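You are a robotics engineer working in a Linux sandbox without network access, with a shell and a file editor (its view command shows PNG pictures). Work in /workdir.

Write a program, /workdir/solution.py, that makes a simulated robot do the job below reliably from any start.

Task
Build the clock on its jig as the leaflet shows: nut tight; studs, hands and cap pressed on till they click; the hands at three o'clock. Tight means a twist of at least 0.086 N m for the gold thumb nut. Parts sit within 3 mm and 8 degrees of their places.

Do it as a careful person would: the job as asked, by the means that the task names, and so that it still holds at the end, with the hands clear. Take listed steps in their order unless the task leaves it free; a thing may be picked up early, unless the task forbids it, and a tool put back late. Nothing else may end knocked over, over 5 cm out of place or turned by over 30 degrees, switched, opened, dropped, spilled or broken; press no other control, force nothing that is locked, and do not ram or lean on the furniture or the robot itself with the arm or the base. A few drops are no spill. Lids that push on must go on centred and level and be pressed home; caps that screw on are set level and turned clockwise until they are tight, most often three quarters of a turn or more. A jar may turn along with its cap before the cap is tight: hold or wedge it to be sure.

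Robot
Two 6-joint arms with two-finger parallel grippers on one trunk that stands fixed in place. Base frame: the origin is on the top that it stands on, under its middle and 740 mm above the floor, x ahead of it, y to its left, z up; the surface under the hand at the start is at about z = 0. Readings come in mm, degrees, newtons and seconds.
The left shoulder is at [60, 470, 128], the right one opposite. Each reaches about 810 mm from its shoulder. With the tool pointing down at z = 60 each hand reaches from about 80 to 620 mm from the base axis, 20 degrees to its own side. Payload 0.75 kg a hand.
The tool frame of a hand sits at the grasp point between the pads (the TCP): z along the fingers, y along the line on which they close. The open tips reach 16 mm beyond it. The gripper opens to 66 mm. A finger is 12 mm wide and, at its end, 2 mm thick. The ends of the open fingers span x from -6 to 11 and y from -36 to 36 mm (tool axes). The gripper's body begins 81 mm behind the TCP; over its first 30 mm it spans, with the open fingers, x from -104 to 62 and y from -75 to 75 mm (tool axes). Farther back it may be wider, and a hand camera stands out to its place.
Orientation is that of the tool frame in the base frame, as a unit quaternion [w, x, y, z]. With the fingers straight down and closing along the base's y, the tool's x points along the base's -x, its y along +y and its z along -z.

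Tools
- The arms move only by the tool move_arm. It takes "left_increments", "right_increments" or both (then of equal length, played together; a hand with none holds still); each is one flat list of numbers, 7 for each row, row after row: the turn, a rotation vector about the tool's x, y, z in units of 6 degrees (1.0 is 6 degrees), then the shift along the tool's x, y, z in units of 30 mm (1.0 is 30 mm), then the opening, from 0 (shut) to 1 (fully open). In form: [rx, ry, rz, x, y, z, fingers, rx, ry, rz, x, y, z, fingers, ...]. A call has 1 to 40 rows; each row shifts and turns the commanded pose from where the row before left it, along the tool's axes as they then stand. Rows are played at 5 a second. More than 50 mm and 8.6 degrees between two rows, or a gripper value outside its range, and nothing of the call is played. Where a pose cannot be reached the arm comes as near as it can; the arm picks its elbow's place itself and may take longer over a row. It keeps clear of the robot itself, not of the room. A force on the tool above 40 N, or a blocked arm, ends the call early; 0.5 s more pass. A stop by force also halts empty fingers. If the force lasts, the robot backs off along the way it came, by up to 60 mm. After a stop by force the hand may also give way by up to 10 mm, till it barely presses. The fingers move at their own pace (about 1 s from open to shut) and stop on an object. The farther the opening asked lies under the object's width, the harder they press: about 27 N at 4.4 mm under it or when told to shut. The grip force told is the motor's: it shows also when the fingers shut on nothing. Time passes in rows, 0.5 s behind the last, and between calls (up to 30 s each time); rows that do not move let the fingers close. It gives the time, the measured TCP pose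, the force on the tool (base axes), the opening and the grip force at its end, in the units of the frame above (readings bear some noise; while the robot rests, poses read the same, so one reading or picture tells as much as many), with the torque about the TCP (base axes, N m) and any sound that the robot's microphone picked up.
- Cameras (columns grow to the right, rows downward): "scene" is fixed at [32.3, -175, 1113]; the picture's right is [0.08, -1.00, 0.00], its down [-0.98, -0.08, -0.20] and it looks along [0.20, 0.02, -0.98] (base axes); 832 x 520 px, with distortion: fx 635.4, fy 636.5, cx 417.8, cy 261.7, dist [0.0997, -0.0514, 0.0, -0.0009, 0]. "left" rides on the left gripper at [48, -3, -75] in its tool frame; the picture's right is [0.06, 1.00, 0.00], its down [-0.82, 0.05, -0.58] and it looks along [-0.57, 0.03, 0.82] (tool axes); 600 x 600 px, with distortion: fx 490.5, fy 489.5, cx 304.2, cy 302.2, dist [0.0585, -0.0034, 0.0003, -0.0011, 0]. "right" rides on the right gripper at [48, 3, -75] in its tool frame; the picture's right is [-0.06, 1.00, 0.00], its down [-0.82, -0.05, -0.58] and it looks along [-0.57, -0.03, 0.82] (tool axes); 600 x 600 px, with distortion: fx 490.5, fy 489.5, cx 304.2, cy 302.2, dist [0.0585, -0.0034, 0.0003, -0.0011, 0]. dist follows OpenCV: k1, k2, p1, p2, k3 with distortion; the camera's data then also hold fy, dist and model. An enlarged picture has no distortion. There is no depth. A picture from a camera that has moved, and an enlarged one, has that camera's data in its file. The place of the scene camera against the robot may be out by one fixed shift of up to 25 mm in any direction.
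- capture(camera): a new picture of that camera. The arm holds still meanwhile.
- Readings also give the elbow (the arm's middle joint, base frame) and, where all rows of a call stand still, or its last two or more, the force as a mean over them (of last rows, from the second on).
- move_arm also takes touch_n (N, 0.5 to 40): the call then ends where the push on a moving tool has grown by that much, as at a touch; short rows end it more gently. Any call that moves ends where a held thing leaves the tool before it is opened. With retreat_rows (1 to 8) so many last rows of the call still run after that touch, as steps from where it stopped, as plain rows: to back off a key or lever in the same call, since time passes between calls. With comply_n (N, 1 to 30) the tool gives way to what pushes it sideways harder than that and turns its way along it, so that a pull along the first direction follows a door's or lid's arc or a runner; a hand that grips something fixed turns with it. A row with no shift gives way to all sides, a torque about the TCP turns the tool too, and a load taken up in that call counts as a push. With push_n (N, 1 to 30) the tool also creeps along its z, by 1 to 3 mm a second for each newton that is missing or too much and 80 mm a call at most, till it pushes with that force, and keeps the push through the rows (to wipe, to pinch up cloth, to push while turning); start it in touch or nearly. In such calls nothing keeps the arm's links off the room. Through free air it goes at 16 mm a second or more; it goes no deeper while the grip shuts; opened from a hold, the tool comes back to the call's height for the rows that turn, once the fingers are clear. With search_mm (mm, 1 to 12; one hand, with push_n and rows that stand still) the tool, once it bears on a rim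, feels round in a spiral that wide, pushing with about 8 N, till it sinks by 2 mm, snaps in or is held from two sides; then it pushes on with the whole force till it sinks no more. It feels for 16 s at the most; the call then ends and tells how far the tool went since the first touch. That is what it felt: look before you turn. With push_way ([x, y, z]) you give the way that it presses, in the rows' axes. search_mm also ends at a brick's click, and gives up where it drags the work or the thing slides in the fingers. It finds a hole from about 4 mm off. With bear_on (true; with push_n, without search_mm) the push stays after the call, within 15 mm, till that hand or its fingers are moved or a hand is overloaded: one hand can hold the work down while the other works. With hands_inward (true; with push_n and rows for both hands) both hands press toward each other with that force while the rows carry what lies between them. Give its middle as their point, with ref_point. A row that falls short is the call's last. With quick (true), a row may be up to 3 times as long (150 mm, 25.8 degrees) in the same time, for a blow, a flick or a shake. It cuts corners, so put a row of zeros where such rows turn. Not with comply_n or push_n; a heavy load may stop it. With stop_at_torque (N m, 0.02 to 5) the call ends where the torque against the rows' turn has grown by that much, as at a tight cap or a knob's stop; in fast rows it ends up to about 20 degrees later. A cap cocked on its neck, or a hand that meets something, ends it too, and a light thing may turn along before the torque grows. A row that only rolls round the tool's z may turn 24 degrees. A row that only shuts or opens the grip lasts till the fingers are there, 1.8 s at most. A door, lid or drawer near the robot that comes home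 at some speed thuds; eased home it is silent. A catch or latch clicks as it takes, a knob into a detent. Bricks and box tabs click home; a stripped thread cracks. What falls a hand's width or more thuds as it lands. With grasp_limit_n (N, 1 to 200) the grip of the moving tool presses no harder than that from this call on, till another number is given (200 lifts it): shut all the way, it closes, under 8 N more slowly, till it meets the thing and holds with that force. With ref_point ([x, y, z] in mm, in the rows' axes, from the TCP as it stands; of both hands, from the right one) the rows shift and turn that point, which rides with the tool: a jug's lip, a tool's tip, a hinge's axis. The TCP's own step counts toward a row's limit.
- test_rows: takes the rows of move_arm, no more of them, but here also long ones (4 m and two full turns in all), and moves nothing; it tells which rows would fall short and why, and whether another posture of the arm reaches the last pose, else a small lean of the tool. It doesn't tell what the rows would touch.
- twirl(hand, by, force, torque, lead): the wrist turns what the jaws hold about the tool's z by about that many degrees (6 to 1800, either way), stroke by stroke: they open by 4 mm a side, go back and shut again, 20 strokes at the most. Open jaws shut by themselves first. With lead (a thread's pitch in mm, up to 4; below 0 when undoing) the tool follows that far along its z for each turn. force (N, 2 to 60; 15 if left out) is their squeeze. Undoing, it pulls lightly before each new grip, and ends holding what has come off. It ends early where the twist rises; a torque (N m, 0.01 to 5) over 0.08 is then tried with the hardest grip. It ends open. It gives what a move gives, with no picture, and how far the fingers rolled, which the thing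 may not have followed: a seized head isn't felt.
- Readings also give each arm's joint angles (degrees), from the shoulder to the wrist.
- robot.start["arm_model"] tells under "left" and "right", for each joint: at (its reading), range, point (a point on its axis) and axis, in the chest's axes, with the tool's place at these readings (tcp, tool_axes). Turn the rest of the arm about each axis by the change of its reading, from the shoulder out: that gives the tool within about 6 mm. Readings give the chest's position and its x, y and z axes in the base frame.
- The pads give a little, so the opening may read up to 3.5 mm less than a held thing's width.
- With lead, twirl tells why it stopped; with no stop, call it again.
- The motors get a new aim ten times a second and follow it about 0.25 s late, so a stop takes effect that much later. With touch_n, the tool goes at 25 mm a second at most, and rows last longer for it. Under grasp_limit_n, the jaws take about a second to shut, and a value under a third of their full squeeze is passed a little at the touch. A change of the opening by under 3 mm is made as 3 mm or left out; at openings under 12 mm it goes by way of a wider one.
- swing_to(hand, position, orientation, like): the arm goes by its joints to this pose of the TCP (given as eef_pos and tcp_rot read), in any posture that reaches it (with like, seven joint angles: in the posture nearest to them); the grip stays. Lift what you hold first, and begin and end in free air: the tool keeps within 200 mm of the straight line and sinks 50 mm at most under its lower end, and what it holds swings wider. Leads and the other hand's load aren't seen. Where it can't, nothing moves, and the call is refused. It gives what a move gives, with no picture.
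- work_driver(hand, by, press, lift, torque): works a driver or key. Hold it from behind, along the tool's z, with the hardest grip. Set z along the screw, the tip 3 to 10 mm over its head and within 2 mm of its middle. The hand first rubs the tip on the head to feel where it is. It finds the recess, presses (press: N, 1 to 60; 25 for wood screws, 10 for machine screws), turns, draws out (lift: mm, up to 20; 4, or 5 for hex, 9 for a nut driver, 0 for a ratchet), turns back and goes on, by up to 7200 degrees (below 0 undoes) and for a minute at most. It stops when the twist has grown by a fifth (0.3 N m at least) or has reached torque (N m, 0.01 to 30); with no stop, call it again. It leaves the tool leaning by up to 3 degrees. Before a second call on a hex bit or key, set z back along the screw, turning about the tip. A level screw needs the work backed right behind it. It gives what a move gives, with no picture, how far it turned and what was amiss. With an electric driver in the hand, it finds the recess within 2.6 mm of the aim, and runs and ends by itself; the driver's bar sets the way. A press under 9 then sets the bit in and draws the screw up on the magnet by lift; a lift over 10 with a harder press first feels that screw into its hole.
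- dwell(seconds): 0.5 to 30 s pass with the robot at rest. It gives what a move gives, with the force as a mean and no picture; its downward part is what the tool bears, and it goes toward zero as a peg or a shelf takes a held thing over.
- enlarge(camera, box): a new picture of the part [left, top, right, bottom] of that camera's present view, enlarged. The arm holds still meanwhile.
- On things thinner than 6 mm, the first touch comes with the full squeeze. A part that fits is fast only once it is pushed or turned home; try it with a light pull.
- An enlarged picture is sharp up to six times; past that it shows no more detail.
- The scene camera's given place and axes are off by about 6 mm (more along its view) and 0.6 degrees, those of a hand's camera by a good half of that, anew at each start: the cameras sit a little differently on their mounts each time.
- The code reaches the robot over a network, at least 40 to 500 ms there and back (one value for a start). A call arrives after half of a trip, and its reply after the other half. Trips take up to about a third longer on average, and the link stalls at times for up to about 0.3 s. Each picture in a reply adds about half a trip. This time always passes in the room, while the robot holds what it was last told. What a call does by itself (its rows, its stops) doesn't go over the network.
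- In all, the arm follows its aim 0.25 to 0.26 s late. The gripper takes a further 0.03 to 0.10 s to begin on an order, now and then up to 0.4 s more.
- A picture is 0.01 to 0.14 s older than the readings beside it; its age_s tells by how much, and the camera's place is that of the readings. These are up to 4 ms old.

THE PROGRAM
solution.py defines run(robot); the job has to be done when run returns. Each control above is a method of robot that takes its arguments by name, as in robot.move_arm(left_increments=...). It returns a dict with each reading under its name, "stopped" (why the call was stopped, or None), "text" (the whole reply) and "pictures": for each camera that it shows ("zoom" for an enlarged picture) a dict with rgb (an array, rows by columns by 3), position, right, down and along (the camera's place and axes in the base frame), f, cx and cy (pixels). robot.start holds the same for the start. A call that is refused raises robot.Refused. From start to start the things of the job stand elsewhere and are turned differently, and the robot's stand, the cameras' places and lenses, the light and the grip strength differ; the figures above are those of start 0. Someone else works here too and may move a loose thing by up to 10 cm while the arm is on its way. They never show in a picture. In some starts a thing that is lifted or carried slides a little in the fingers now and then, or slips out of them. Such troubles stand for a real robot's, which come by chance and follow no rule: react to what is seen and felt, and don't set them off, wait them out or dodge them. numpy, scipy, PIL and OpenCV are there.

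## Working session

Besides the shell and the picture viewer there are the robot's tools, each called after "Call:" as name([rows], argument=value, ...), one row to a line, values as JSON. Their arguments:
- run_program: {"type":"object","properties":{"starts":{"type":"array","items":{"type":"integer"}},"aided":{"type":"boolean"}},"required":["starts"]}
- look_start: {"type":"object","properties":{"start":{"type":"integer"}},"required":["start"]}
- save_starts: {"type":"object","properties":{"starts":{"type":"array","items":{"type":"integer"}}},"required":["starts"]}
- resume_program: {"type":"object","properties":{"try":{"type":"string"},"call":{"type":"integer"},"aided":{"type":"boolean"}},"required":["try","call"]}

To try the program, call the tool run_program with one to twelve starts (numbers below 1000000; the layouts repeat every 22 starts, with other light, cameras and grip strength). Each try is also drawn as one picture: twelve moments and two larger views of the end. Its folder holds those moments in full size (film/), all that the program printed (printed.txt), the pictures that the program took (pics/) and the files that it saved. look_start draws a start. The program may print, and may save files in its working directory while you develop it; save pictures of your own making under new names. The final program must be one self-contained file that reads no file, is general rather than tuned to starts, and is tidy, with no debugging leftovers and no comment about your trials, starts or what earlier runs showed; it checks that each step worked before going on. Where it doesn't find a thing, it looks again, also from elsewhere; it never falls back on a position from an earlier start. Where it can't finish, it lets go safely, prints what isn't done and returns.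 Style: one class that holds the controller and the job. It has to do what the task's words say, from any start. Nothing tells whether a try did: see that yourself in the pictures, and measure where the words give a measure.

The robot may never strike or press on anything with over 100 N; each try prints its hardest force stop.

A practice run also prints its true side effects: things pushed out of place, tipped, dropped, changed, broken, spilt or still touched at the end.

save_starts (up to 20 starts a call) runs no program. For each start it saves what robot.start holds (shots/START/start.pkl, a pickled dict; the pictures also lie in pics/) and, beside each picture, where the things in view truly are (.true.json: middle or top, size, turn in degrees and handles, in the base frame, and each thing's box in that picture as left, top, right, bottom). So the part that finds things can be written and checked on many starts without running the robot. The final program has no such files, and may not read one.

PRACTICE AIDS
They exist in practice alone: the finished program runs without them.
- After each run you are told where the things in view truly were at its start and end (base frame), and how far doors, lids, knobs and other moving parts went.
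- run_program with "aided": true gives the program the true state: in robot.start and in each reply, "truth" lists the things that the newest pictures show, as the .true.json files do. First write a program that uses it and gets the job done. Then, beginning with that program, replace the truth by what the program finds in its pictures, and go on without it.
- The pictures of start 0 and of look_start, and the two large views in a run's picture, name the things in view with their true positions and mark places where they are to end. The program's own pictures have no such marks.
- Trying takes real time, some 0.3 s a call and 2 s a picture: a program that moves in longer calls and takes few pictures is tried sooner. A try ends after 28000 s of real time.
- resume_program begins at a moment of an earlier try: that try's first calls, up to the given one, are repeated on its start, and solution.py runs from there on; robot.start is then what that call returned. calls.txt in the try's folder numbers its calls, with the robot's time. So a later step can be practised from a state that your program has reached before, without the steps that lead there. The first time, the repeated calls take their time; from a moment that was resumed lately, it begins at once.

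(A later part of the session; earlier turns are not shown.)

View /workdir/v/a.png

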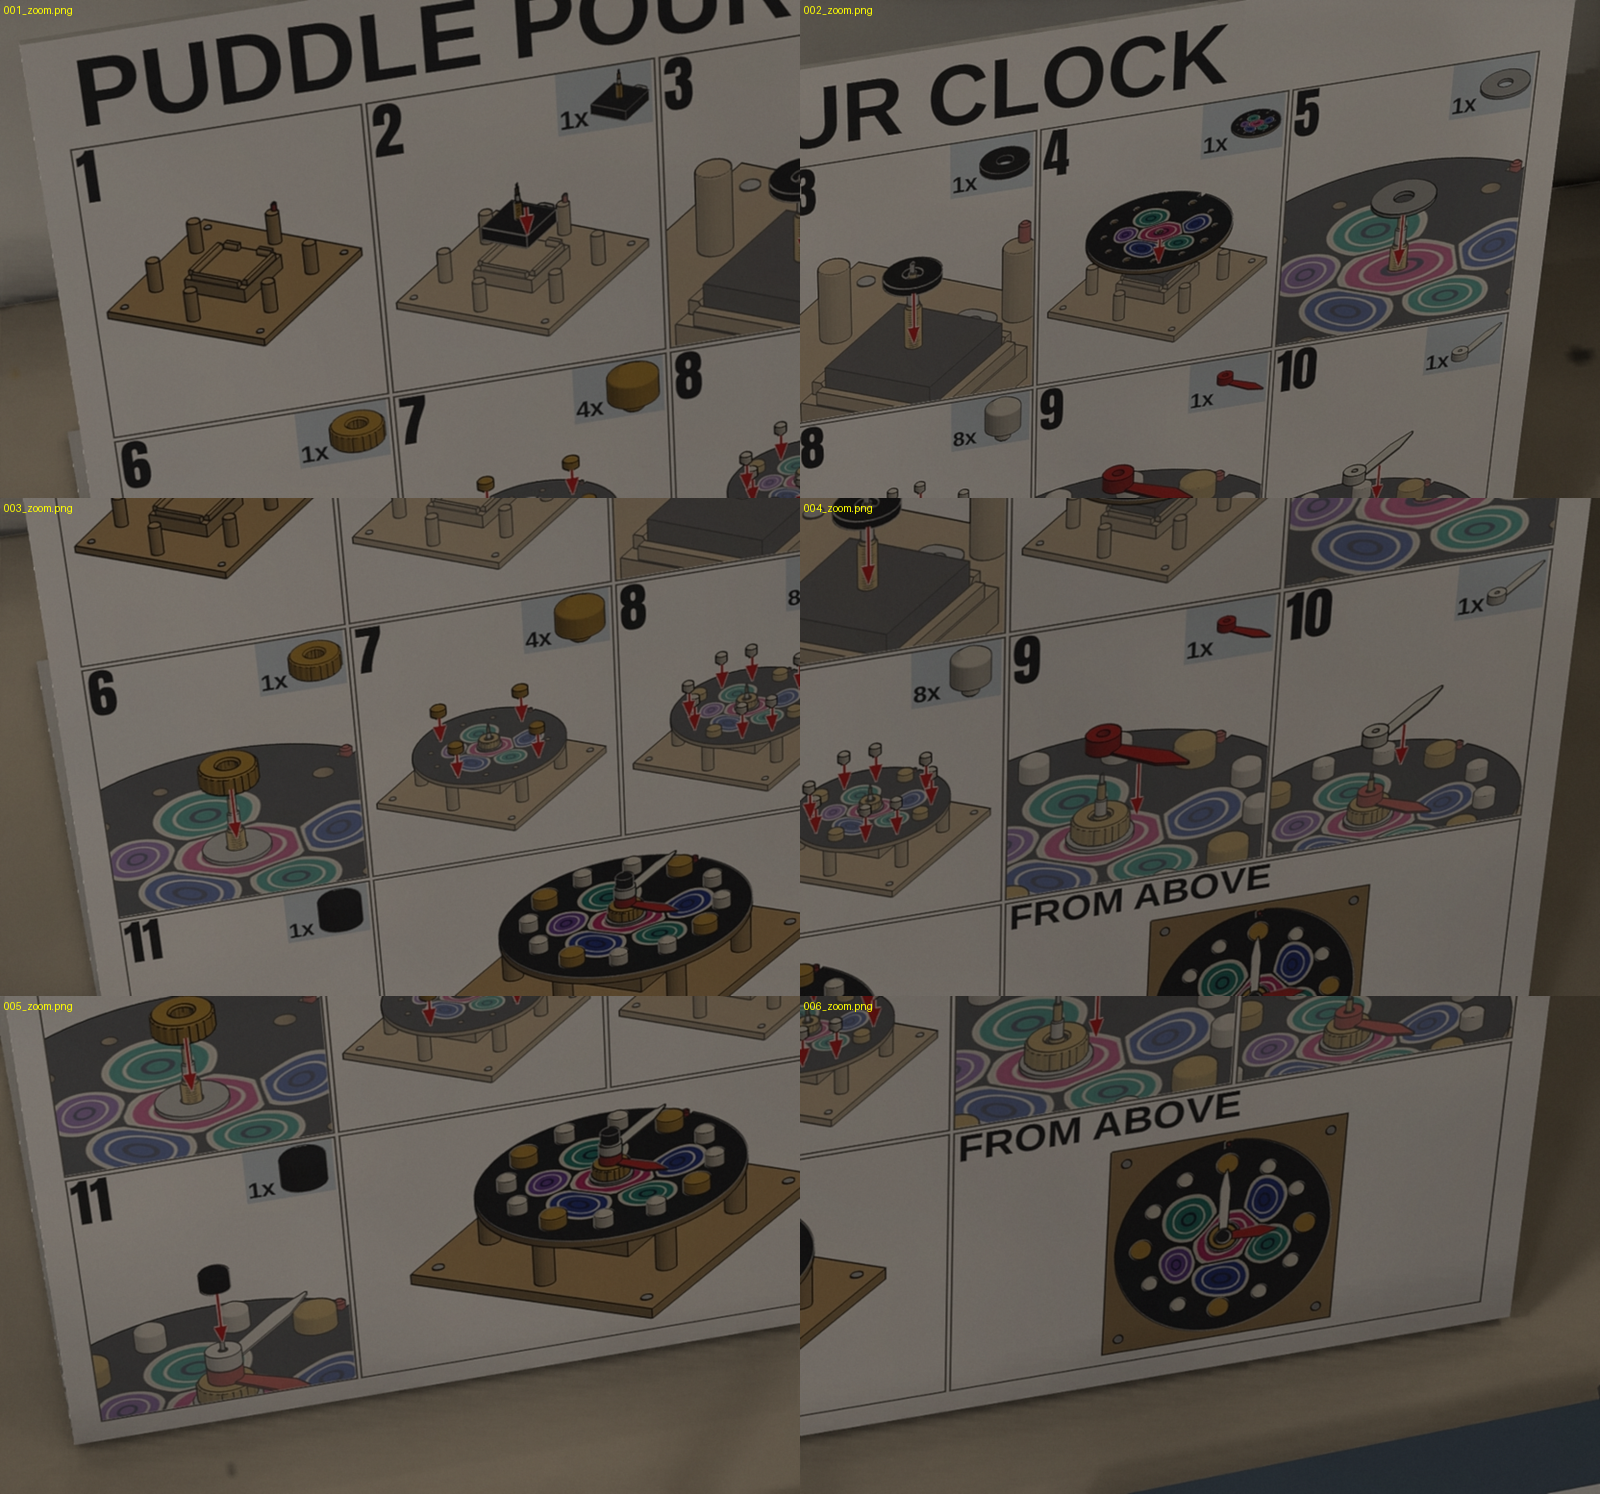

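View /workdir/v/b.png

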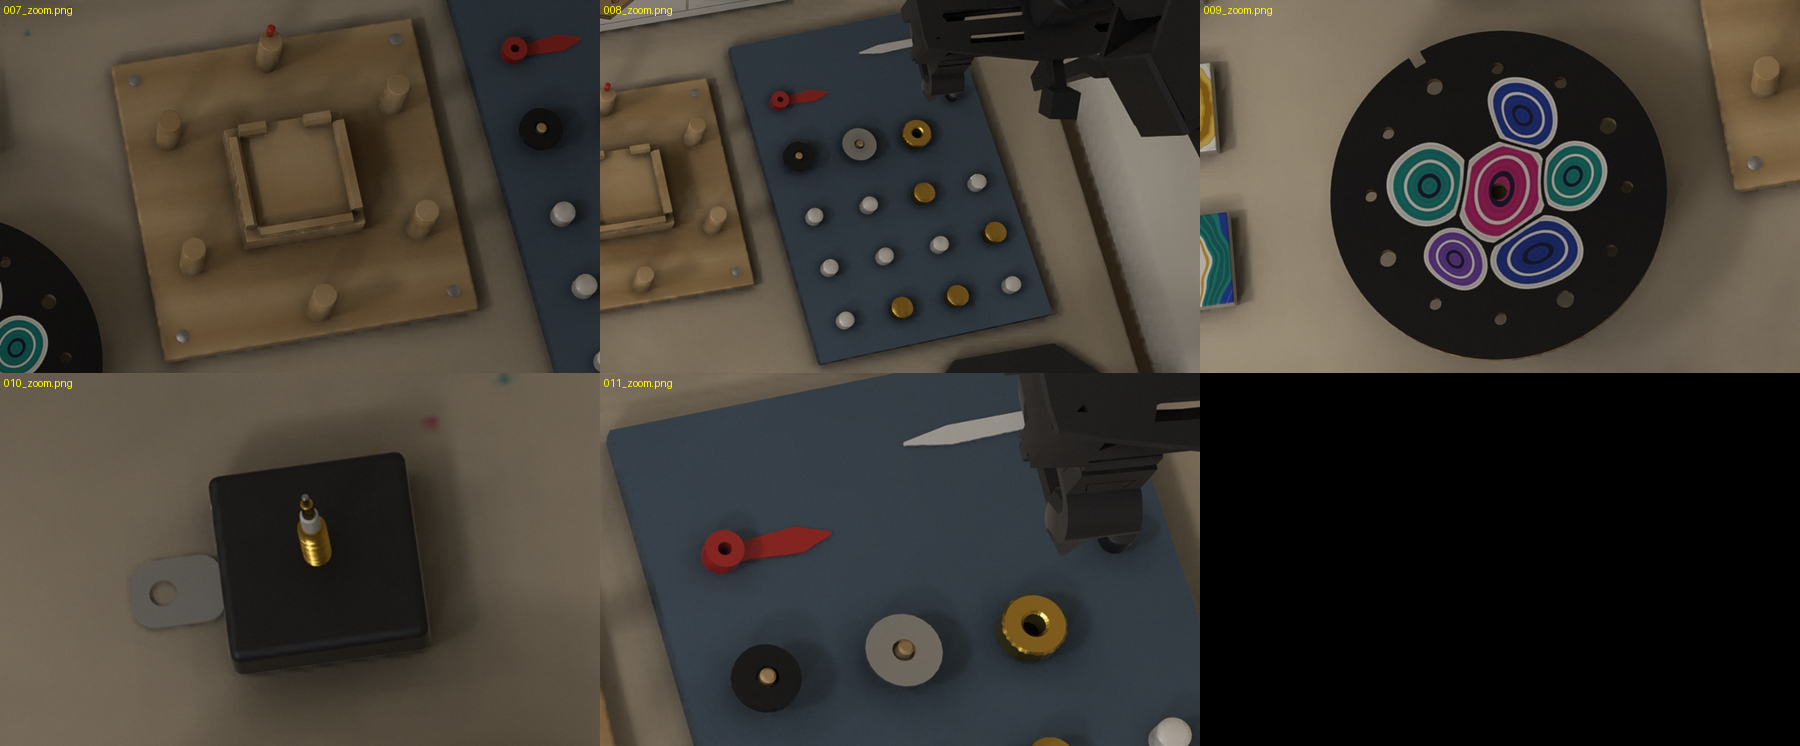

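```bash
cd /workdir; cat > solution.py <<'E'
import numpy as np, time, os
def run(robot):
    t0=time.time()
    print(os.getcwd(), os.listdir('.'))
    def mv(rows,tag='',**k):
        t=time.time()
        r=robot.move_arm(right_increments=[float(x) for row in rows for x in row],**k)
        print(tag,r['time_s'],r['right_eef_pos'],r['right_tcp_rot'],r['right_contact_force'],r['right_joint angles'],list(r['pictures']),'%.1f'%(time.time()-t))
        return r
    r=mv([[0,0,0,0,0,0,1]],'zero')
    print(r['text']); print(r.keys())
    mv([[0,0,0,0,0,0,1]],'zero')
    mv([[0,0,0,10/30,40/30,24/30,1]]*5,'go -50 +200 -120')
    mv([[0,0,0,0,0,0,1]],'zero')
    mv([[0,0,0,0,0,0,1]]*10,'zero')
    for ax in range(3):
        for s in [1]*6+[-1]*10:
            row=[0,0,0,0,0,0,1]; row[3+ax]=s/30
            mv([row],'ax%d %+d'%(ax,s))
    print(time.time()-t0)
E
```

```text
(no output)
```

Call:
run_program(starts=[1])

```text
start 1: the program ran to its end; ended at 44 s after 53 calls; force stops 0; side effects: none; picture: runs/004_start1/film.png
truly, at the start (base frame, mm): clock movement middle [426.0, 31.0, 30.0], turned -1.0 degrees; poured dial middle [265.0, 35.0, 43.0], turned -68.0 degrees; rubber washer middle [353.0, -338.0, 22.0], turned 93.0 degrees; steel washer middle [356.0, -392.0, 21.0], turned 93.0 degrees; gold thumb nut middle [358.0, -444.0, 16.0], turned 93.0 degrees; gold stud middle [261.0, -486.0, 14.0], turned 93.0 degrees; gold stud middle [305.0, -436.0, 14.0], turned 93.0 degrees; gold stud middle [211.0, -392.0, 14.0], turned 93.0 degrees; gold stud middle [213.0, -440.0, 14.0], turned 93.0 degrees; pearl stud middle [209.0, -344.0, 14.0], turned 93.0 degrees; pearl stud middle [257.0, -390.0, 14.0], turned 93.0 degrees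; pearl stud middle [215.0, -488.0, 14.0], turned 93.0 degrees; pearl stud middle [300.0, -340.0, 14.0], turned 93.0 degrees; pearl stud middle [259.0, -438.0, 14.0], turned 93.0 degrees; pearl stud middle [307.0, -484.0, 14.0], turned 93.0 degrees; pearl stud middle [303.0, -388.0, 14.0], turned 93.0 degrees
truly, at the end (base frame, mm): clock movement middle [426.0, 31.0, 30.0], turned -1.0 degrees; poured dial middle [265.0, 35.0, 43.0], turned -68.0 degrees; steel washer middle [356.0, -392.0, 21.0], turned 93.0 degrees; gold thumb nut middle [358.0, -444.0, 16.0], turned 93.0 degrees; gold stud middle [211.0, -392.0, 14.0], turned 93.0 degrees; gold stud middle [213.0, -440.0, 14.0], turned 93.0 degrees; pearl stud middle [209.0, -344.0, 14.0], turned 93.0 degrees; pearl stud middle [300.0, -340.0, 14.0], turned 93.0 degrees; pearl stud middle [307.0, -484.0, 14.0], turned 93.0 degrees; pearl stud middle [254.0, -342.0, 14.0], turned 93.0 degrees; short hour hand middle [409.0, -354.0, 15.0], turned -87.0 degrees; long minute hand middle [443.0, -451.0, 15.0], turned 3.0 degrees; black end cap middle [390.0, -487.0, 16.0], turned 93.0 degrees; studded base middle [348.0, 530.0, 22.0], turned -90.0 degrees; blue tile middle [433.0, 370.0, 5.0], turned 92.0 degrees; blue tile middle [348.0, 370.0, 5.0], turned 88.0 degrees
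, -0.009] [5.4, 9.1, 3.9] [58.9, -0.9, 0.0, 92.2, 0.1, 89.9, 58.8] [] 1.4
ax1 -1 30.0 [241.5, -170.4, 222.0] [-0.006, 0.0, 1.0, -0.009] [5.1, 9.0, 4.8] [58.8, -0.9, 0.0, 92.3, 0.1, 89.9, 58.7] [] 0.6
ax1 -1 30.8 [241.8, -171.8, 221.5] [-0.006, 0.0, 1.0, -0.009] [5.3, 10.5, 3.5] [58.6, -1.1, 0.0, 92.6, 0.1, 89.9, 58.5] [] 0.6
ax1 -1 31.6 [240.8, -173.3, 221.5] [-0.007, 0.0, 1.0, -0.01] [6.1, 9.4, 3.2] [58.6, -1.3, 0.0, 92.9, 0.1, 89.9, 58.5] [] 0.6
ax2 +1 32.3 [241.3, -173.1, 221.4] [-0.006, 0.0, 1.0, -0.01] [6.1, 9.0, 3.9] [58.5, -1.4, 0.0, 93.0, 0.1, 89.7, 58.5] [] 0.5
ax2 +1 33.1 [241.5, -173.5, 220.4] [-0.006, 0.0, 1.0, -0.01] [4.3, 7.7, 3.8] [58.5, -1.4, 0.0, 93.1, 0.1, 89.5, 58.4] [] 0.6
ax2 +1 33.9 [241.8, -173.5, 218.9] [-0.006, 0.0, 1.0, -0.009] [5.0, 9.6, 4.4] [58.5, -1.4, 0.0, 93.4, 0.1, 89.2, 58.4] [] 0.6
ax2 +1 34.7 [241.6, -174.0, 217.9] [-0.006, 0.0, 1.0, -0.01] [5.3, 8.8, 3.7] [58.5, -1.4, 0.0, 93.7, 0.1, 89.0, 58.4] [] 1.6
ax2 +1 35.5 [241.7, -173.9, 217.8] [-0.006, 0.0, 1.0, -0.009] [4.8, 9.1, 4.4] [58.5, -1.4, 0.0, 93.7, 0.1, 89.0, 58.4] [] 0.6
ax2 +1 36.2 [241.5, -173.8, 216.9] [-0.006, 0.0, 1.0, -0.009] [4.7, 8.4, 4.1] [58.5, -1.4, 0.0, 93.9, 0.1, 88.8, 58.4] [] 0.6
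ax2 -1 37.0 [241.5, -173.8, 216.8] [-0.006, 0.0, 1.0, -0.009] [4.4, 8.9, 4.4] [58.5, -1.5, 0.0, 93.9, 0.1, 88.8, 58.4] [] 0.5
ax2 -1 37.8 [241.4, -173.9, 216.8] [-0.006, 0.0, 1.0, -0.009] [3.7, 6.8, 1.2] [58.5, -1.5, 0.0, 93.9, 0.1, 88.8, 58.4] [] 0.5
ax2 -1 38.6 [241.2, -174.6, 216.8] [-0.007, 0.0, 1.0, -0.01] [0.4, 1.5, -2.4] [58.4, -1.5, 0.0, 93.9, 0.1, 89.0, 58.3] [] 0.7
ax2 -1 39.4 [241.3, -174.7, 216.9] [-0.007, 0.0, 1.0, -0.01] [1.4, 2.8, -3.1] [58.4, -1.5, 0.0, 93.9, 0.1, 89.0, 58.3] [] 0.7
ax2 -1 40.2 [241.0, -175.3, 217.3] [-0.008, 0.0, 1.0, -0.011] [-0.1, 0.2, -4.9] [58.4, -1.5, 0.0, 93.9, 0.1, 89.2, 58.3] [] 1.6
ax2 -1 41.0 [240.2, -176.0, 217.5] [-0.009, 0.0, 1.0, -0.013] [0.6, -0.5, -5.8] [58.4, -1.5, 0.0, 93.9, 0.1, 89.5, 58.3] [] 0.6
ax2 -1 41.7 [240.2, -176.1, 218.0] [-0.009, 0.0, 1.0, -0.013] [-0.6, -1.0, -6.4] [58.4, -1.5, 0.0, 93.8, 0.1, 89.6, 58.3] [] 0.6
ax2 -1 42.5 [240.6, -176.1, 219.2] [-0.009, 0.0, 1.0, -0.013] [-0.5, -0.2, -5.7] [58.4, -1.5, 0.0, 93.6, 0.1, 89.8, 58.3] [] 0.7
ax2 -1 43.3 [240.3, -176.3, 220.4] [-0.009, 0.0, 1.0, -0.013] [-0.8, -0.1, -6.6] [58.4, -1.6, 0.0, 93.4, 0.1, 90.1, 58.3] [] 0.6
ax2 -1 44.1 [240.7, -175.7, 221.9] [-0.008, 0.0, 1.0, -0.012] [-1.2, -1.9, -5.6] [58.4, -1.6, 0.0, 93.1, 0.1, 90.2, 58.3] [] 0.6
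37.690021991729736
```

```bash
cd /workdir; head -70 runs/004_start1/printed.txt | cut -c1-420; ls runs/004_start1/ runs/004_start1/pics
```

```text
/workdir/runs/004_start1 ['.link', 'solution.py', 'printed.txt', 'pics']
zero 0.8 [287.9, -370.8, 345.7] [-0.005, 0.0, 1.0, -0.003] [-0.6, -0.6, -1.0] [23.6, -16.3, 0.0, 84.2, 0.0, 112.8, 23.5] [] 0.6
time_s: 0.8
left_eef_pos: [394.9, 471.0, 202.8]
left_tcp_rot: [-0.008, 0.001, 1.0, 0.001]
left_contact_force: [1.7, -1.3, 1.2]
left_mean force: [1.58, -0.2, 1.0]
left_moment: [0.12, 0.16, 0.03]
left_gripper_width: 65.9
left_gripper_force: 0.0
left_joint angles: [-0.1, -3.8, 0.0, 99.3, -0.2, 85.4, -0.2]
left_elbow: [99.9, 470.2, 431.1]
right_eef_pos: [287.9, -370.8, 345.7]
right_tcp_rot: [-0.005, 0.0, 1.0, -0.003]
right_contact_force: [-0.6, -0.6, -1.0]
right_mean force: [-0.4, 0.0, -0.13]
right_moment: [-0.11, 0.01, 0.0]
right_gripper_width: 65.9
right_gripper_force: 0.1
right_joint angles: [23.6, -16.3, 0.0, 84.2, 0.0, 112.8, 23.5]
right_elbow: [34.8, -481.1, 432.9]
right joints allow a turn about the tool's z of: [150.0, -190.0]
chest position: [0.1, -0.2, 128.2]
chest axes: [[1.0, 0.0, 0.0], [0.0, 1.0, 0.0], [0.0, 0.0, 1.0]]
dict_keys(['stopped', 'text', 'time_s', 'left_eef_pos', 'left_tcp_rot', 'left_contact_force', 'left_mean force', 'left_moment', 'left_gripper_width', 'left_gripper_force', 'left_joint angles', 'left_elbow', 'right_eef_pos', 'right_tcp_rot', 'right_contact_force', 'right_mean force', 'right_moment', 'right_gripper_width', 'right_gripper_force', 'right_joint angles', 'right_elbow', "right joints allow a turn about the 
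zero 1.6 [287.9, -370.8, 345.7] [-0.005, 0.0, 1.0, -0.003] [-1.9, -0.7, -1.5] [23.5, -16.3, 0.0, 84.2, 0.0, 112.8, 23.5] [] 0.5
go -50 +200 -120 3.2 [234.2, -173.8, 226.1] [-0.005, -0.002, 1.0, -0.01] [-5.0, -7.0, -4.5] [59.5, -2.2, 0.0, 93.0, 0.1, 90.5, 59.3] [] 0.9
zero 3.9 [234.6, -173.1, 226.2] [-0.005, 0.0, 1.0, -0.008] [-3.6, -7.5, -2.9] [59.5, -2.1, 0.0, 93.0, 0.1, 90.3, 59.5] [] 0.4
zero 6.5 [234.8, -172.6, 226.4] [-0.004, 0.0, 1.0, -0.008] [-4.0, -5.5, -2.2] [59.5, -2.1, 0.0, 92.9, 0.1, 90.3, 59.5] [] 1.1
ax0 +1 7.3 [234.6, -172.6, 226.4] [-0.004, 0.0, 1.0, -0.008] [-2.3, -3.5, -2.5] [59.6, -2.1, 0.0, 92.8, 0.1, 90.3, 59.5] [] 1.4
ax0 +1 8.1 [234.9, -172.1, 226.4] [-0.003, 0.0, 1.0, -0.006] [1.3, 0.8, 1.8] [59.6, -2.1, 0.0, 92.8, 0.1, 90.1, 59.5] [] 0.5
ax0 +1 8.9 [234.8, -171.7, 226.3] [-0.003, 0.0, 1.0, -0.006] [2.5, 1.0, 3.3] [59.6, -2.1, 0.0, 92.9, 0.1, 90.1, 59.6] [] 0.5
ax0 +1 9.7 [233.8, -171.3, 226.1] [-0.003, 0.0, 1.0, -0.006] [2.3, 2.9, 4.0] [59.8, -2.1, 0.0, 92.9, 0.1, 90.0, 59.7] [] 0.5
ax0 +1 10.4 [233.3, -171.2, 225.8] [-0.004, 0.0, 1.0, -0.006] [3.5, 6.1, 4.2] [59.9, -2.1, 0.0, 93.0, 0.1, 90.0, 59.8] [] 0.5
ax0 +1 11.2 [232.7, -171.0, 225.6] [-0.004, 0.0, 1.0, -0.007] [3.2, 5.6, 3.5] [60.0, -2.1, 0.0, 93.0, 0.1, 90.0, 59.9] [] 0.5
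ax0 -1 12.0 [232.6, -170.8, 224.8] [-0.004, 0.0, 1.0, -0.006] [3.7, 6.2, 5.6] [60.0, -2.1, 0.0, 93.1, 0.1, 89.9, 59.9] [] 0.5
ax0 -1 12.8 [232.6, -170.8, 224.8] [-0.004, 0.0, 1.0, -0.006] [0.5, 0.8, 0.6] [60.0, -2.1, 0.0, 93.2, 0.1, 89.9, 59.9] [] 1.4
ax0 -1 13.6 [233.5, -171.2, 224.8] [-0.003, 0.0, 1.0, -0.006] [1.9, 3.5, 2.8] [59.8, -2.1, 0.0, 93.2, 0.1, 89.8, 59.8] [] 0.5
ax0 -1 14.3 [234.5, -171.7, 224.9] [-0.003, 0.0, 1.0, -0.006] [1.1, 2.0, 3.2] [59.7, -2.1, 0.0, 93.2, 0.1, 89.8, 59.6] [] 0.6
ax0 -1 15.1 [235.0, -172.0, 224.8] [-0.003, 0.0, 1.0, -0.006] [-1.1, -1.7, 1.1] [59.6, -2.1, 0.0, 93.2, 0.1, 89.8, 59.5] [] 0.5
ax0 -1 15.9 [235.3, -172.2, 224.6] [-0.003, 0.0, 1.0, -0.006] [-0.4, -0.5, 0.0] [59.5, -2.1, 0.0, 93.2, 0.1, 89.8, 59.4] [] 0.5
ax0 -1 16.7 [235.7, -172.4, 224.5] [-0.003, 0.0, 1.0, -0.006] [-1.9, -1.6, 0.5] [59.4, -2.1, 0.0, 93.2, 0.1, 89.7, 59.4] [] 0.5
ax0 -1 17.5 [236.9, -172.7, 224.4] [-0.004, 0.0, 1.0, -0.006] [-3.1, -5.3, -1.2] [59.2, -2.0, 0.0, 93.2, 0.1, 89.7, 59.1] [] 0.5
ax0 -1 18.2 [237.8, -173.2, 224.3] [-0.004, 0.0, 1.0, -0.006] [-2.7, -4.7, -1.0] [59.0, -2.0, 0.0, 93.2, 0.1, 89.7, 59.0] [] 1.4
ax0 -1 19.0 [238.8, -173.1, 222.9] [-0.005, 0.0, 1.0, -0.008] [-4.3, -6.5, -3.8] [58.9, -1.8, 0.0, 93.1, 0.1, 89.7, 58.8] [] 0.5
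ax1 +1 19.8 [239.2, -172.3, 223.1] [-0.004, 0.0, 1.0, -0.007] [-5.6, -7.3, -5.3] [58.9, -1.6, 0.0, 92.9, 0.1, 89.7, 58.8] [] 0.6
ax1 +1 20.6 [239.5, -171.9, 223.0] [-0.004, 0.0, 1.0, -0.007] [-5.2, -7.4, -5.2] [58.9, -1.5, 0.0, 92.8, 0.1, 89.7, 58.8] [] 0.5
ax1 +1 21.4 [240.2, -170.8, 222.8] [-0.004, 0.0, 1.0, -0.007] [-5.0, -8.3, -5.8] [58.9, -1.3, 0.0, 92.6, 0.1, 89.7, 58.8] [] 0.5
ax1 +1 22.2 [240.6, -169.9, 222.9] [-0.004, 0.0, 1.0, -0.007] [-4.1, -8.6, -5.3] [58.9, -1.1, 0.0, 92.4, 0.1, 89.7, 58.8] [] 0.5
ax1 +1 22.9 [240.4, -169.2, 223.0] [-0.004, 0.0, 1.0, -0.007] [-4.6, -8.9, -5.8] [59.0, -1.0, 0.0, 92.3, 0.1, 89.8, 58.9] [] 0.5
ax1 +1 23.7 [240.9, -168.3, 224.0] [-0.004, 0.0, 1.0, -0.006] [-5.5, -8.4, -5.5] [59.0, -0.9, 0.0, 91.9, 0.1, 89.9, 59.0] [] 1.6
ax1 -1 24.5 [240.9, -168.2, 224.1] [-0.004, 0.0, 1.0, -0.006] [-2.2, -3.7, -1.0] [59.0, -0.9, 0.0, 91.9, 0.1, 89.9, 59.0] [] 0.8
ax1 -1 25.3 [241.0, -168.2, 224.1] [-0.004, 0.0, 1.0, -0.006] [-0.5, -1.4, -0.2] [59.0, -0.9, 0.0, 91.9, 0.1, 89.9, 59.0] [] 0.8
ax1 -1 26.1 [241.0, -168.2, 224.1] [-0.004, 0.0, 1.0, -0.006] [1.8, 1.5, 2.4] [59.0, -0.9, 0.0, 91.9, 0.1, 89.9, 59.0] [] 0.8
ax1 -1 26.9 [241.0, -168.2, 224.0] [-0.004, 0.0, 1.0, -0.006] [0.5, 2.5, 1.6] [59.0, -0.9, 0.0, 91.9, 0.1, 89.9, 59.0] [] 0.7
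ax1 -1 27.6 [241.0, -168.3, 223.9] [-0.004, 0.0, 1.0, -0.006] [3.0, 4.7, 3.7] [59.0, -0.9, 0.0, 91.9, 0.1, 89.9, 58.9] [] 0.7
ax1 -1 28.4 [241.4, -168.9, 223.6] [-0.004, -0.001, 1.0, -0.006] [3.5, 7.1, 3.2] [58.9, -0.9, 0.0, 91.9, 0.1, 89.9, 58.8] [] 0.6
ax1 -1 29.2 [241.1, -169.9, 222.2] [-0.005, 0.0, 1.0, -0.009] [5.4, 9.1, 3.9] [58.9, -0.9, 0.0, 92.2, 0.1, 89.9, 58.8] [] 1.4
ax1 -1 30.0 [241.5, -170.4, 222.0] [-0.006, 0.0, 1.0, -0.009] [5.1, 9.0, 4.8] [58.8, -0.9, 0.0, 92.3, 0.1, 89.9, 58.7] [] 0.6
ax1 -1 30.8 [241.8, -171.8, 221.5] [-0.006, 0.0, 1.0, -0.009] [5.3, 10.5, 3.5] [58.6, -1.1, 0.0, 92.6, 0.1, 89.9, 58.5] [] 0.6
ax1 -1 31.6 [240.8, -173.3, 221.5] [-0.007, 0.0, 1.0, -0.01] [6.1, 9.4, 3.2] [58.6, -1.3, 0.0, 92.9, 0.1, 89.9, 58.5] [] 0.6
ax2 +1 32.3 [241.3, -173.1, 221.4] [-0.006, 0.0, 1.0, -0.01] [6.1, 9.0, 3.9] [58.5, -1.4, 0.0, 93.0, 0.1, 89.7, 58.5] [] 0.5
ax2 +1 33.1 [241.5, -173.5, 220.4] [-0.006, 0.0, 1.0, -0.01] [4.3, 7.7, 3.8] [58.5, -1.4, 0.0, 93.1, 0.1, 89.5, 58.4] [] 0.6
ax2 +1 33.9 [241.8, -173.5, 218.9] [-0.006, 0.0, 1.0, -0.009] [5.0, 9.6, 4.4] [58.5, -1.4, 0.0, 93.4, 0.1, 89.2, 58.4] [] 0.6
ax2 +1 34.7 [241.6, -174.0, 217.9] [-0.006, 0.0, 1.0, -0.01] [5.3, 8.8, 3.7] [58.5, -1.4, 0.0, 93.7, 0.1, 89.0, 58.4] [] 1.6
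ax2 +1 35.5 [241.7, -173.9, 217.8] [-0.006, 0.0, 1.0, -0.009] [4.8, 9.1, 4.4] [58.5, -1.4, 0.0, 93.7, 0.1, 89.0, 58.4] [] 0.6
ax2 +1 36.2 [241.5, -173.8, 216.9] [-0.006, 0.0, 1.0, -0.009] [4.7, 8.4, 4.1] [58.5, -1.4, 0.0, 93.9, 0.1, 88.8, 58.4] [] 0.6
ax2 -1 37.0 [241.5, -173.8, 216.8] [-0.006, 0.0, 1.0, -0.009] [4.4, 8.9, 4.4] [58.5, -1.5, 0.0, 93.9, 0.1, 88.8, 58.4] [] 0.5
ax2 -1 37.8 [241.4, -173.9, 216.8] [-0.006, 0.0, 1.0, -0.009] [3.7, 6.8, 1.2] [58.5, -1.5, 0.0, 93.9, 0.1, 88.8, 58.4] [] 0.5
ax2 -1 38.6 [241.2, -174.6, 216.8] [-0.007, 0.0, 1.0, -0.01] [0.4, 1.5, -2.4] [58.4, -1.5, 0.0, 93.9, 0.1, 89.0, 58.3] [] 0.7
runs/004_start1/:
calls.txt
film
film.png
pics
printed.txt
solution.py

runs/004_start1/pics:
000_left.json
000_left.png
000_right.json
000_right.png
000_scene.json
000_scene.png
```

View /workdir/runs/004_start1/film.png

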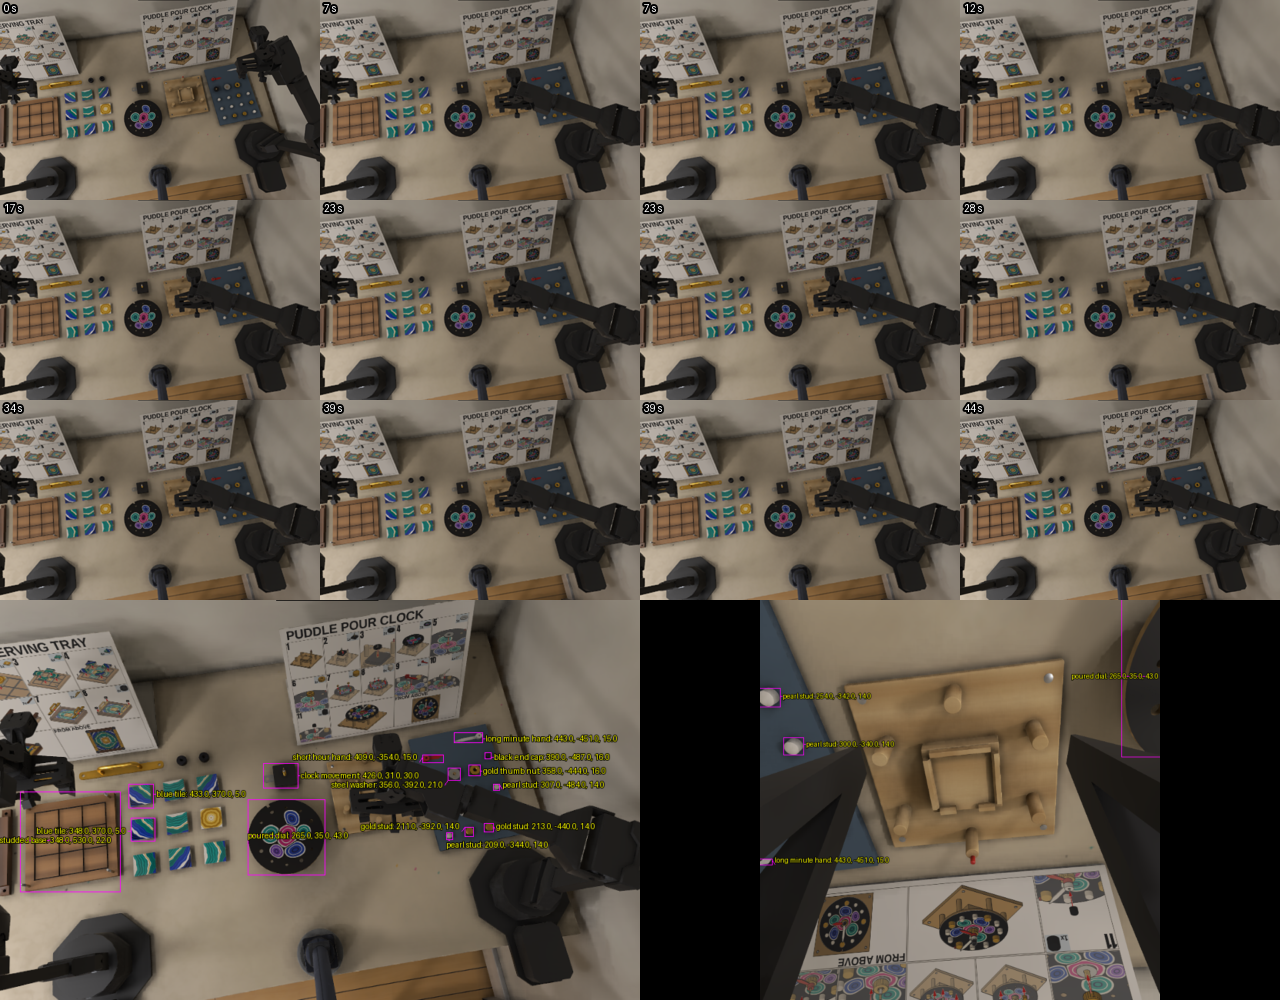

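```bash
cd /workdir; cat > base.py <<'E'
import numpy as np, cv2, time, pickle
from scipy.spatial.transform import Rotation as Rot
DOWN=np.diag([-1.,1.,-1.])
def rot(axis,deg):
    return Rot.from_rotvec(np.radians(deg)*np.asarray(axis,float)/np.linalg.norm(axis)).as_matrix()
def rz(d): return rot([0,0,1],d)
def ry(d): return rot([0,1,0],d)
def rx(d): return rot([1,0,0],d)
def rv(R): return np.degrees(Rot.from_matrix(R).as_rotvec())
def qm(q): return Rot.from_quat([q[1],q[2],q[3],q[0]]).as_matrix()
class Arm:
    def __init__(s,robot,side):
        s.r=robot; s.side=side; s.last=robot.start
        s.p,s.R=s.read(); s.g=min(1,robot.start[side+'_gripper_width']/66); s.log=[]; s.n=0
    def read(s):
        return np.array(s.last[s.side+'_eef_pos']),qm(s.last[s.side+'_tcp_rot'])
    def rows(s,p,R=None,g=None,step=30,turn=7,n=1):
        R=s.R if R is None else R; p=np.array(p,float)
        if g is not None: s.g=g
        v=rv(s.R.T@R); d=p-s.p
        n=max(n,int(np.ceil(np.linalg.norm(d)/step)),int(np.ceil(np.linalg.norm(v)/turn)))
        out=[]
        for i in range(n):
            out.append([*(v/n/6),*(s.R.T@d/n/30),s.g])
            s.R=s.R@Rot.from_rotvec(np.radians(v/n)).as_matrix()
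        s.p=p
        return out
    def play(s,rows,tag='',**k):
        for i in range(0,len(rows),40):
            s.last=s.r.move_arm(**{s.side+'_increments':[float(x) for r in rows[i:i+40] for x in r]},**k)
        s.show(tag)
        return s.last
    def show(s,tag=''):
        p,R=s.read(); L=s.last
        extra=[l for l in L['text'].split('\n') if not l.startswith(('time_s','left_','right_','chest','right joints','left joints'))]
        print(tag,L['time_s'],'p',p,'err',(p-s.p).round(1),rv(R@s.R.T).round(1),'F',L[s.side+'_contact_force'],'w',L[s.side+'_gripper_width'],L[s.side+'_gripper_force'],'q',L[s.side+'_joint angles'],L['stopped'],extra)
    def go(s,p,R=None,g=None,tag='',step=30,turn=7,n=1,**k):
        return s.play(s.rows(p,R,g,step,turn,n),tag,**k)
    def snap(s,tag='',cam=None,box=None):
        cam=cam or s.side
        r=s.r.capture(camera=cam) if box is None else s.r.enlarge(camera=cam,box=[int(b) for b in box])
        pic=list(r['pictures'].values())[0]
        Arm.count+=1
        print('pic',Arm.count,tag)
        Arm.pics.append(dict(n=Arm.count,tag=tag,cam=cam,last={k:v for k,v in s.last.items() if k!='pictures'},truth=r.get('truth'),pic={k:v for k,v in pic.items() if k!='rgb'}))
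        pickle.dump(Arm.pics,open('log.pkl','wb'))
        return pic
Arm.count=0; Arm.pics=[]
def project(c,P):
    P=np.atleast_2d(np.asarray(P,float)); M=np.array([c['right'],c['down'],c['along']],float)
    q=(P-np.array(c['position']))@M.T; x=q[:,0]/q[:,2]; y=q[:,1]/q[:,2]
    d=c.get('dist'); 
    if d is not None:
        r2=x*x+y*y; k=1+d[0]*r2+d[1]*r2*r2
        x,y=x*k+2*d[2]*x*y+d[3]*(r2+2*x*x),y*k+d[2]*(r2+2*y*y)+2*d[3]*x*y
    return np.stack([c['f']*x+c['cx'],c.get('fy',c['f'])*y+c['cy']],1)
E
cat > ortho.py <<'E'
from base import *
from PIL import Image
ims=[]
for n in [0,2,5,8,9,13,16,18,19]:
    c=pickle.load(open(f'shots/{n}/start.pkl','rb'))['pictures']['scene']
    X,Y=np.meshgrid(np.arange(750,-50,-1.6),np.arange(250,-700,-1.6),indexing='ij')
    uv=project(c,np.stack([X.ravel(),Y.ravel(),0*X.ravel()+5],1)).reshape(*X.shape,2).astype(np.float32)
    im=cv2.remap(c['rgb'],uv[...,0],uv[...,1],cv2.INTER_LINEAR)
    im=np.clip(im*1.5,0,255).astype(np.uint8)
    for x in range(0,701,100): cv2.line(im,(0,int((750-x)/1.6)),(12,int((750-x)/1.6)),(255,255,0)); cv2.putText(im,str(x),(14,int((750-x)/1.6)+4),0,.35,(255,255,0))
    for y in range(-600,201,100): cv2.putText(im,str(y),(int((250-y)/1.6)-10,22),0,.35,(255,255,0))
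    for x in range(0,701,100):
        for y in range(-600,201,100): cv2.circle(im,(int((250-y)/1.6),int((750-x)/1.6)),1,(255,255,0),-1)
    cv2.putText(im,str(n),(550,480),0,.8,(255,0,0),2)
    ims.append(im)
Image.fromarray(np.vstack([np.hstack(ims[i:i+3]) for i in (0,3,6)])).save('v/a.png')
E
python3 ortho.py
cat base.py > solution.py; cat >> solution.py <<'E'
def run(robot):
    t0=time.time()
    a=Arm(robot,'right'); l=Arm(robot,'left')
    def look(arm,target,az,el,dist,tag):
        R=rz(az)@DOWN@ry(el-55.2)
        along=R@np.array([-.57,-.03,.82])
        p=np.array(target)-along*dist-R@np.array([48,3,-75])
        arm.go(p,R,tag=tag); arm.snap(tag)
    J=[290,-178,20]; M=[320,-410,15]; D=[265,35,46]
    for az,el,d in [(0,90,330),(0,55,300),(60,55,270),(110,60,270),(-60,60,270)]: look(a,M,az,el,d,'mat')
    for az,el,d in [(-30,55,220),(0,88,240),(50,55,220),(50,35,240),(110,55,220),(180,60,220),(90,85,240)]: look(a,J,az,el,d,'jig')
    for az,el,d in [(70,85,230),(70,55,220),(70,30,240)]: look(a,D,az,el,d,'dial')
    look(a,[426,31,20],55,35,260,'mov')
    print(time.time()-t0)
E
```

```text
(no output)
```

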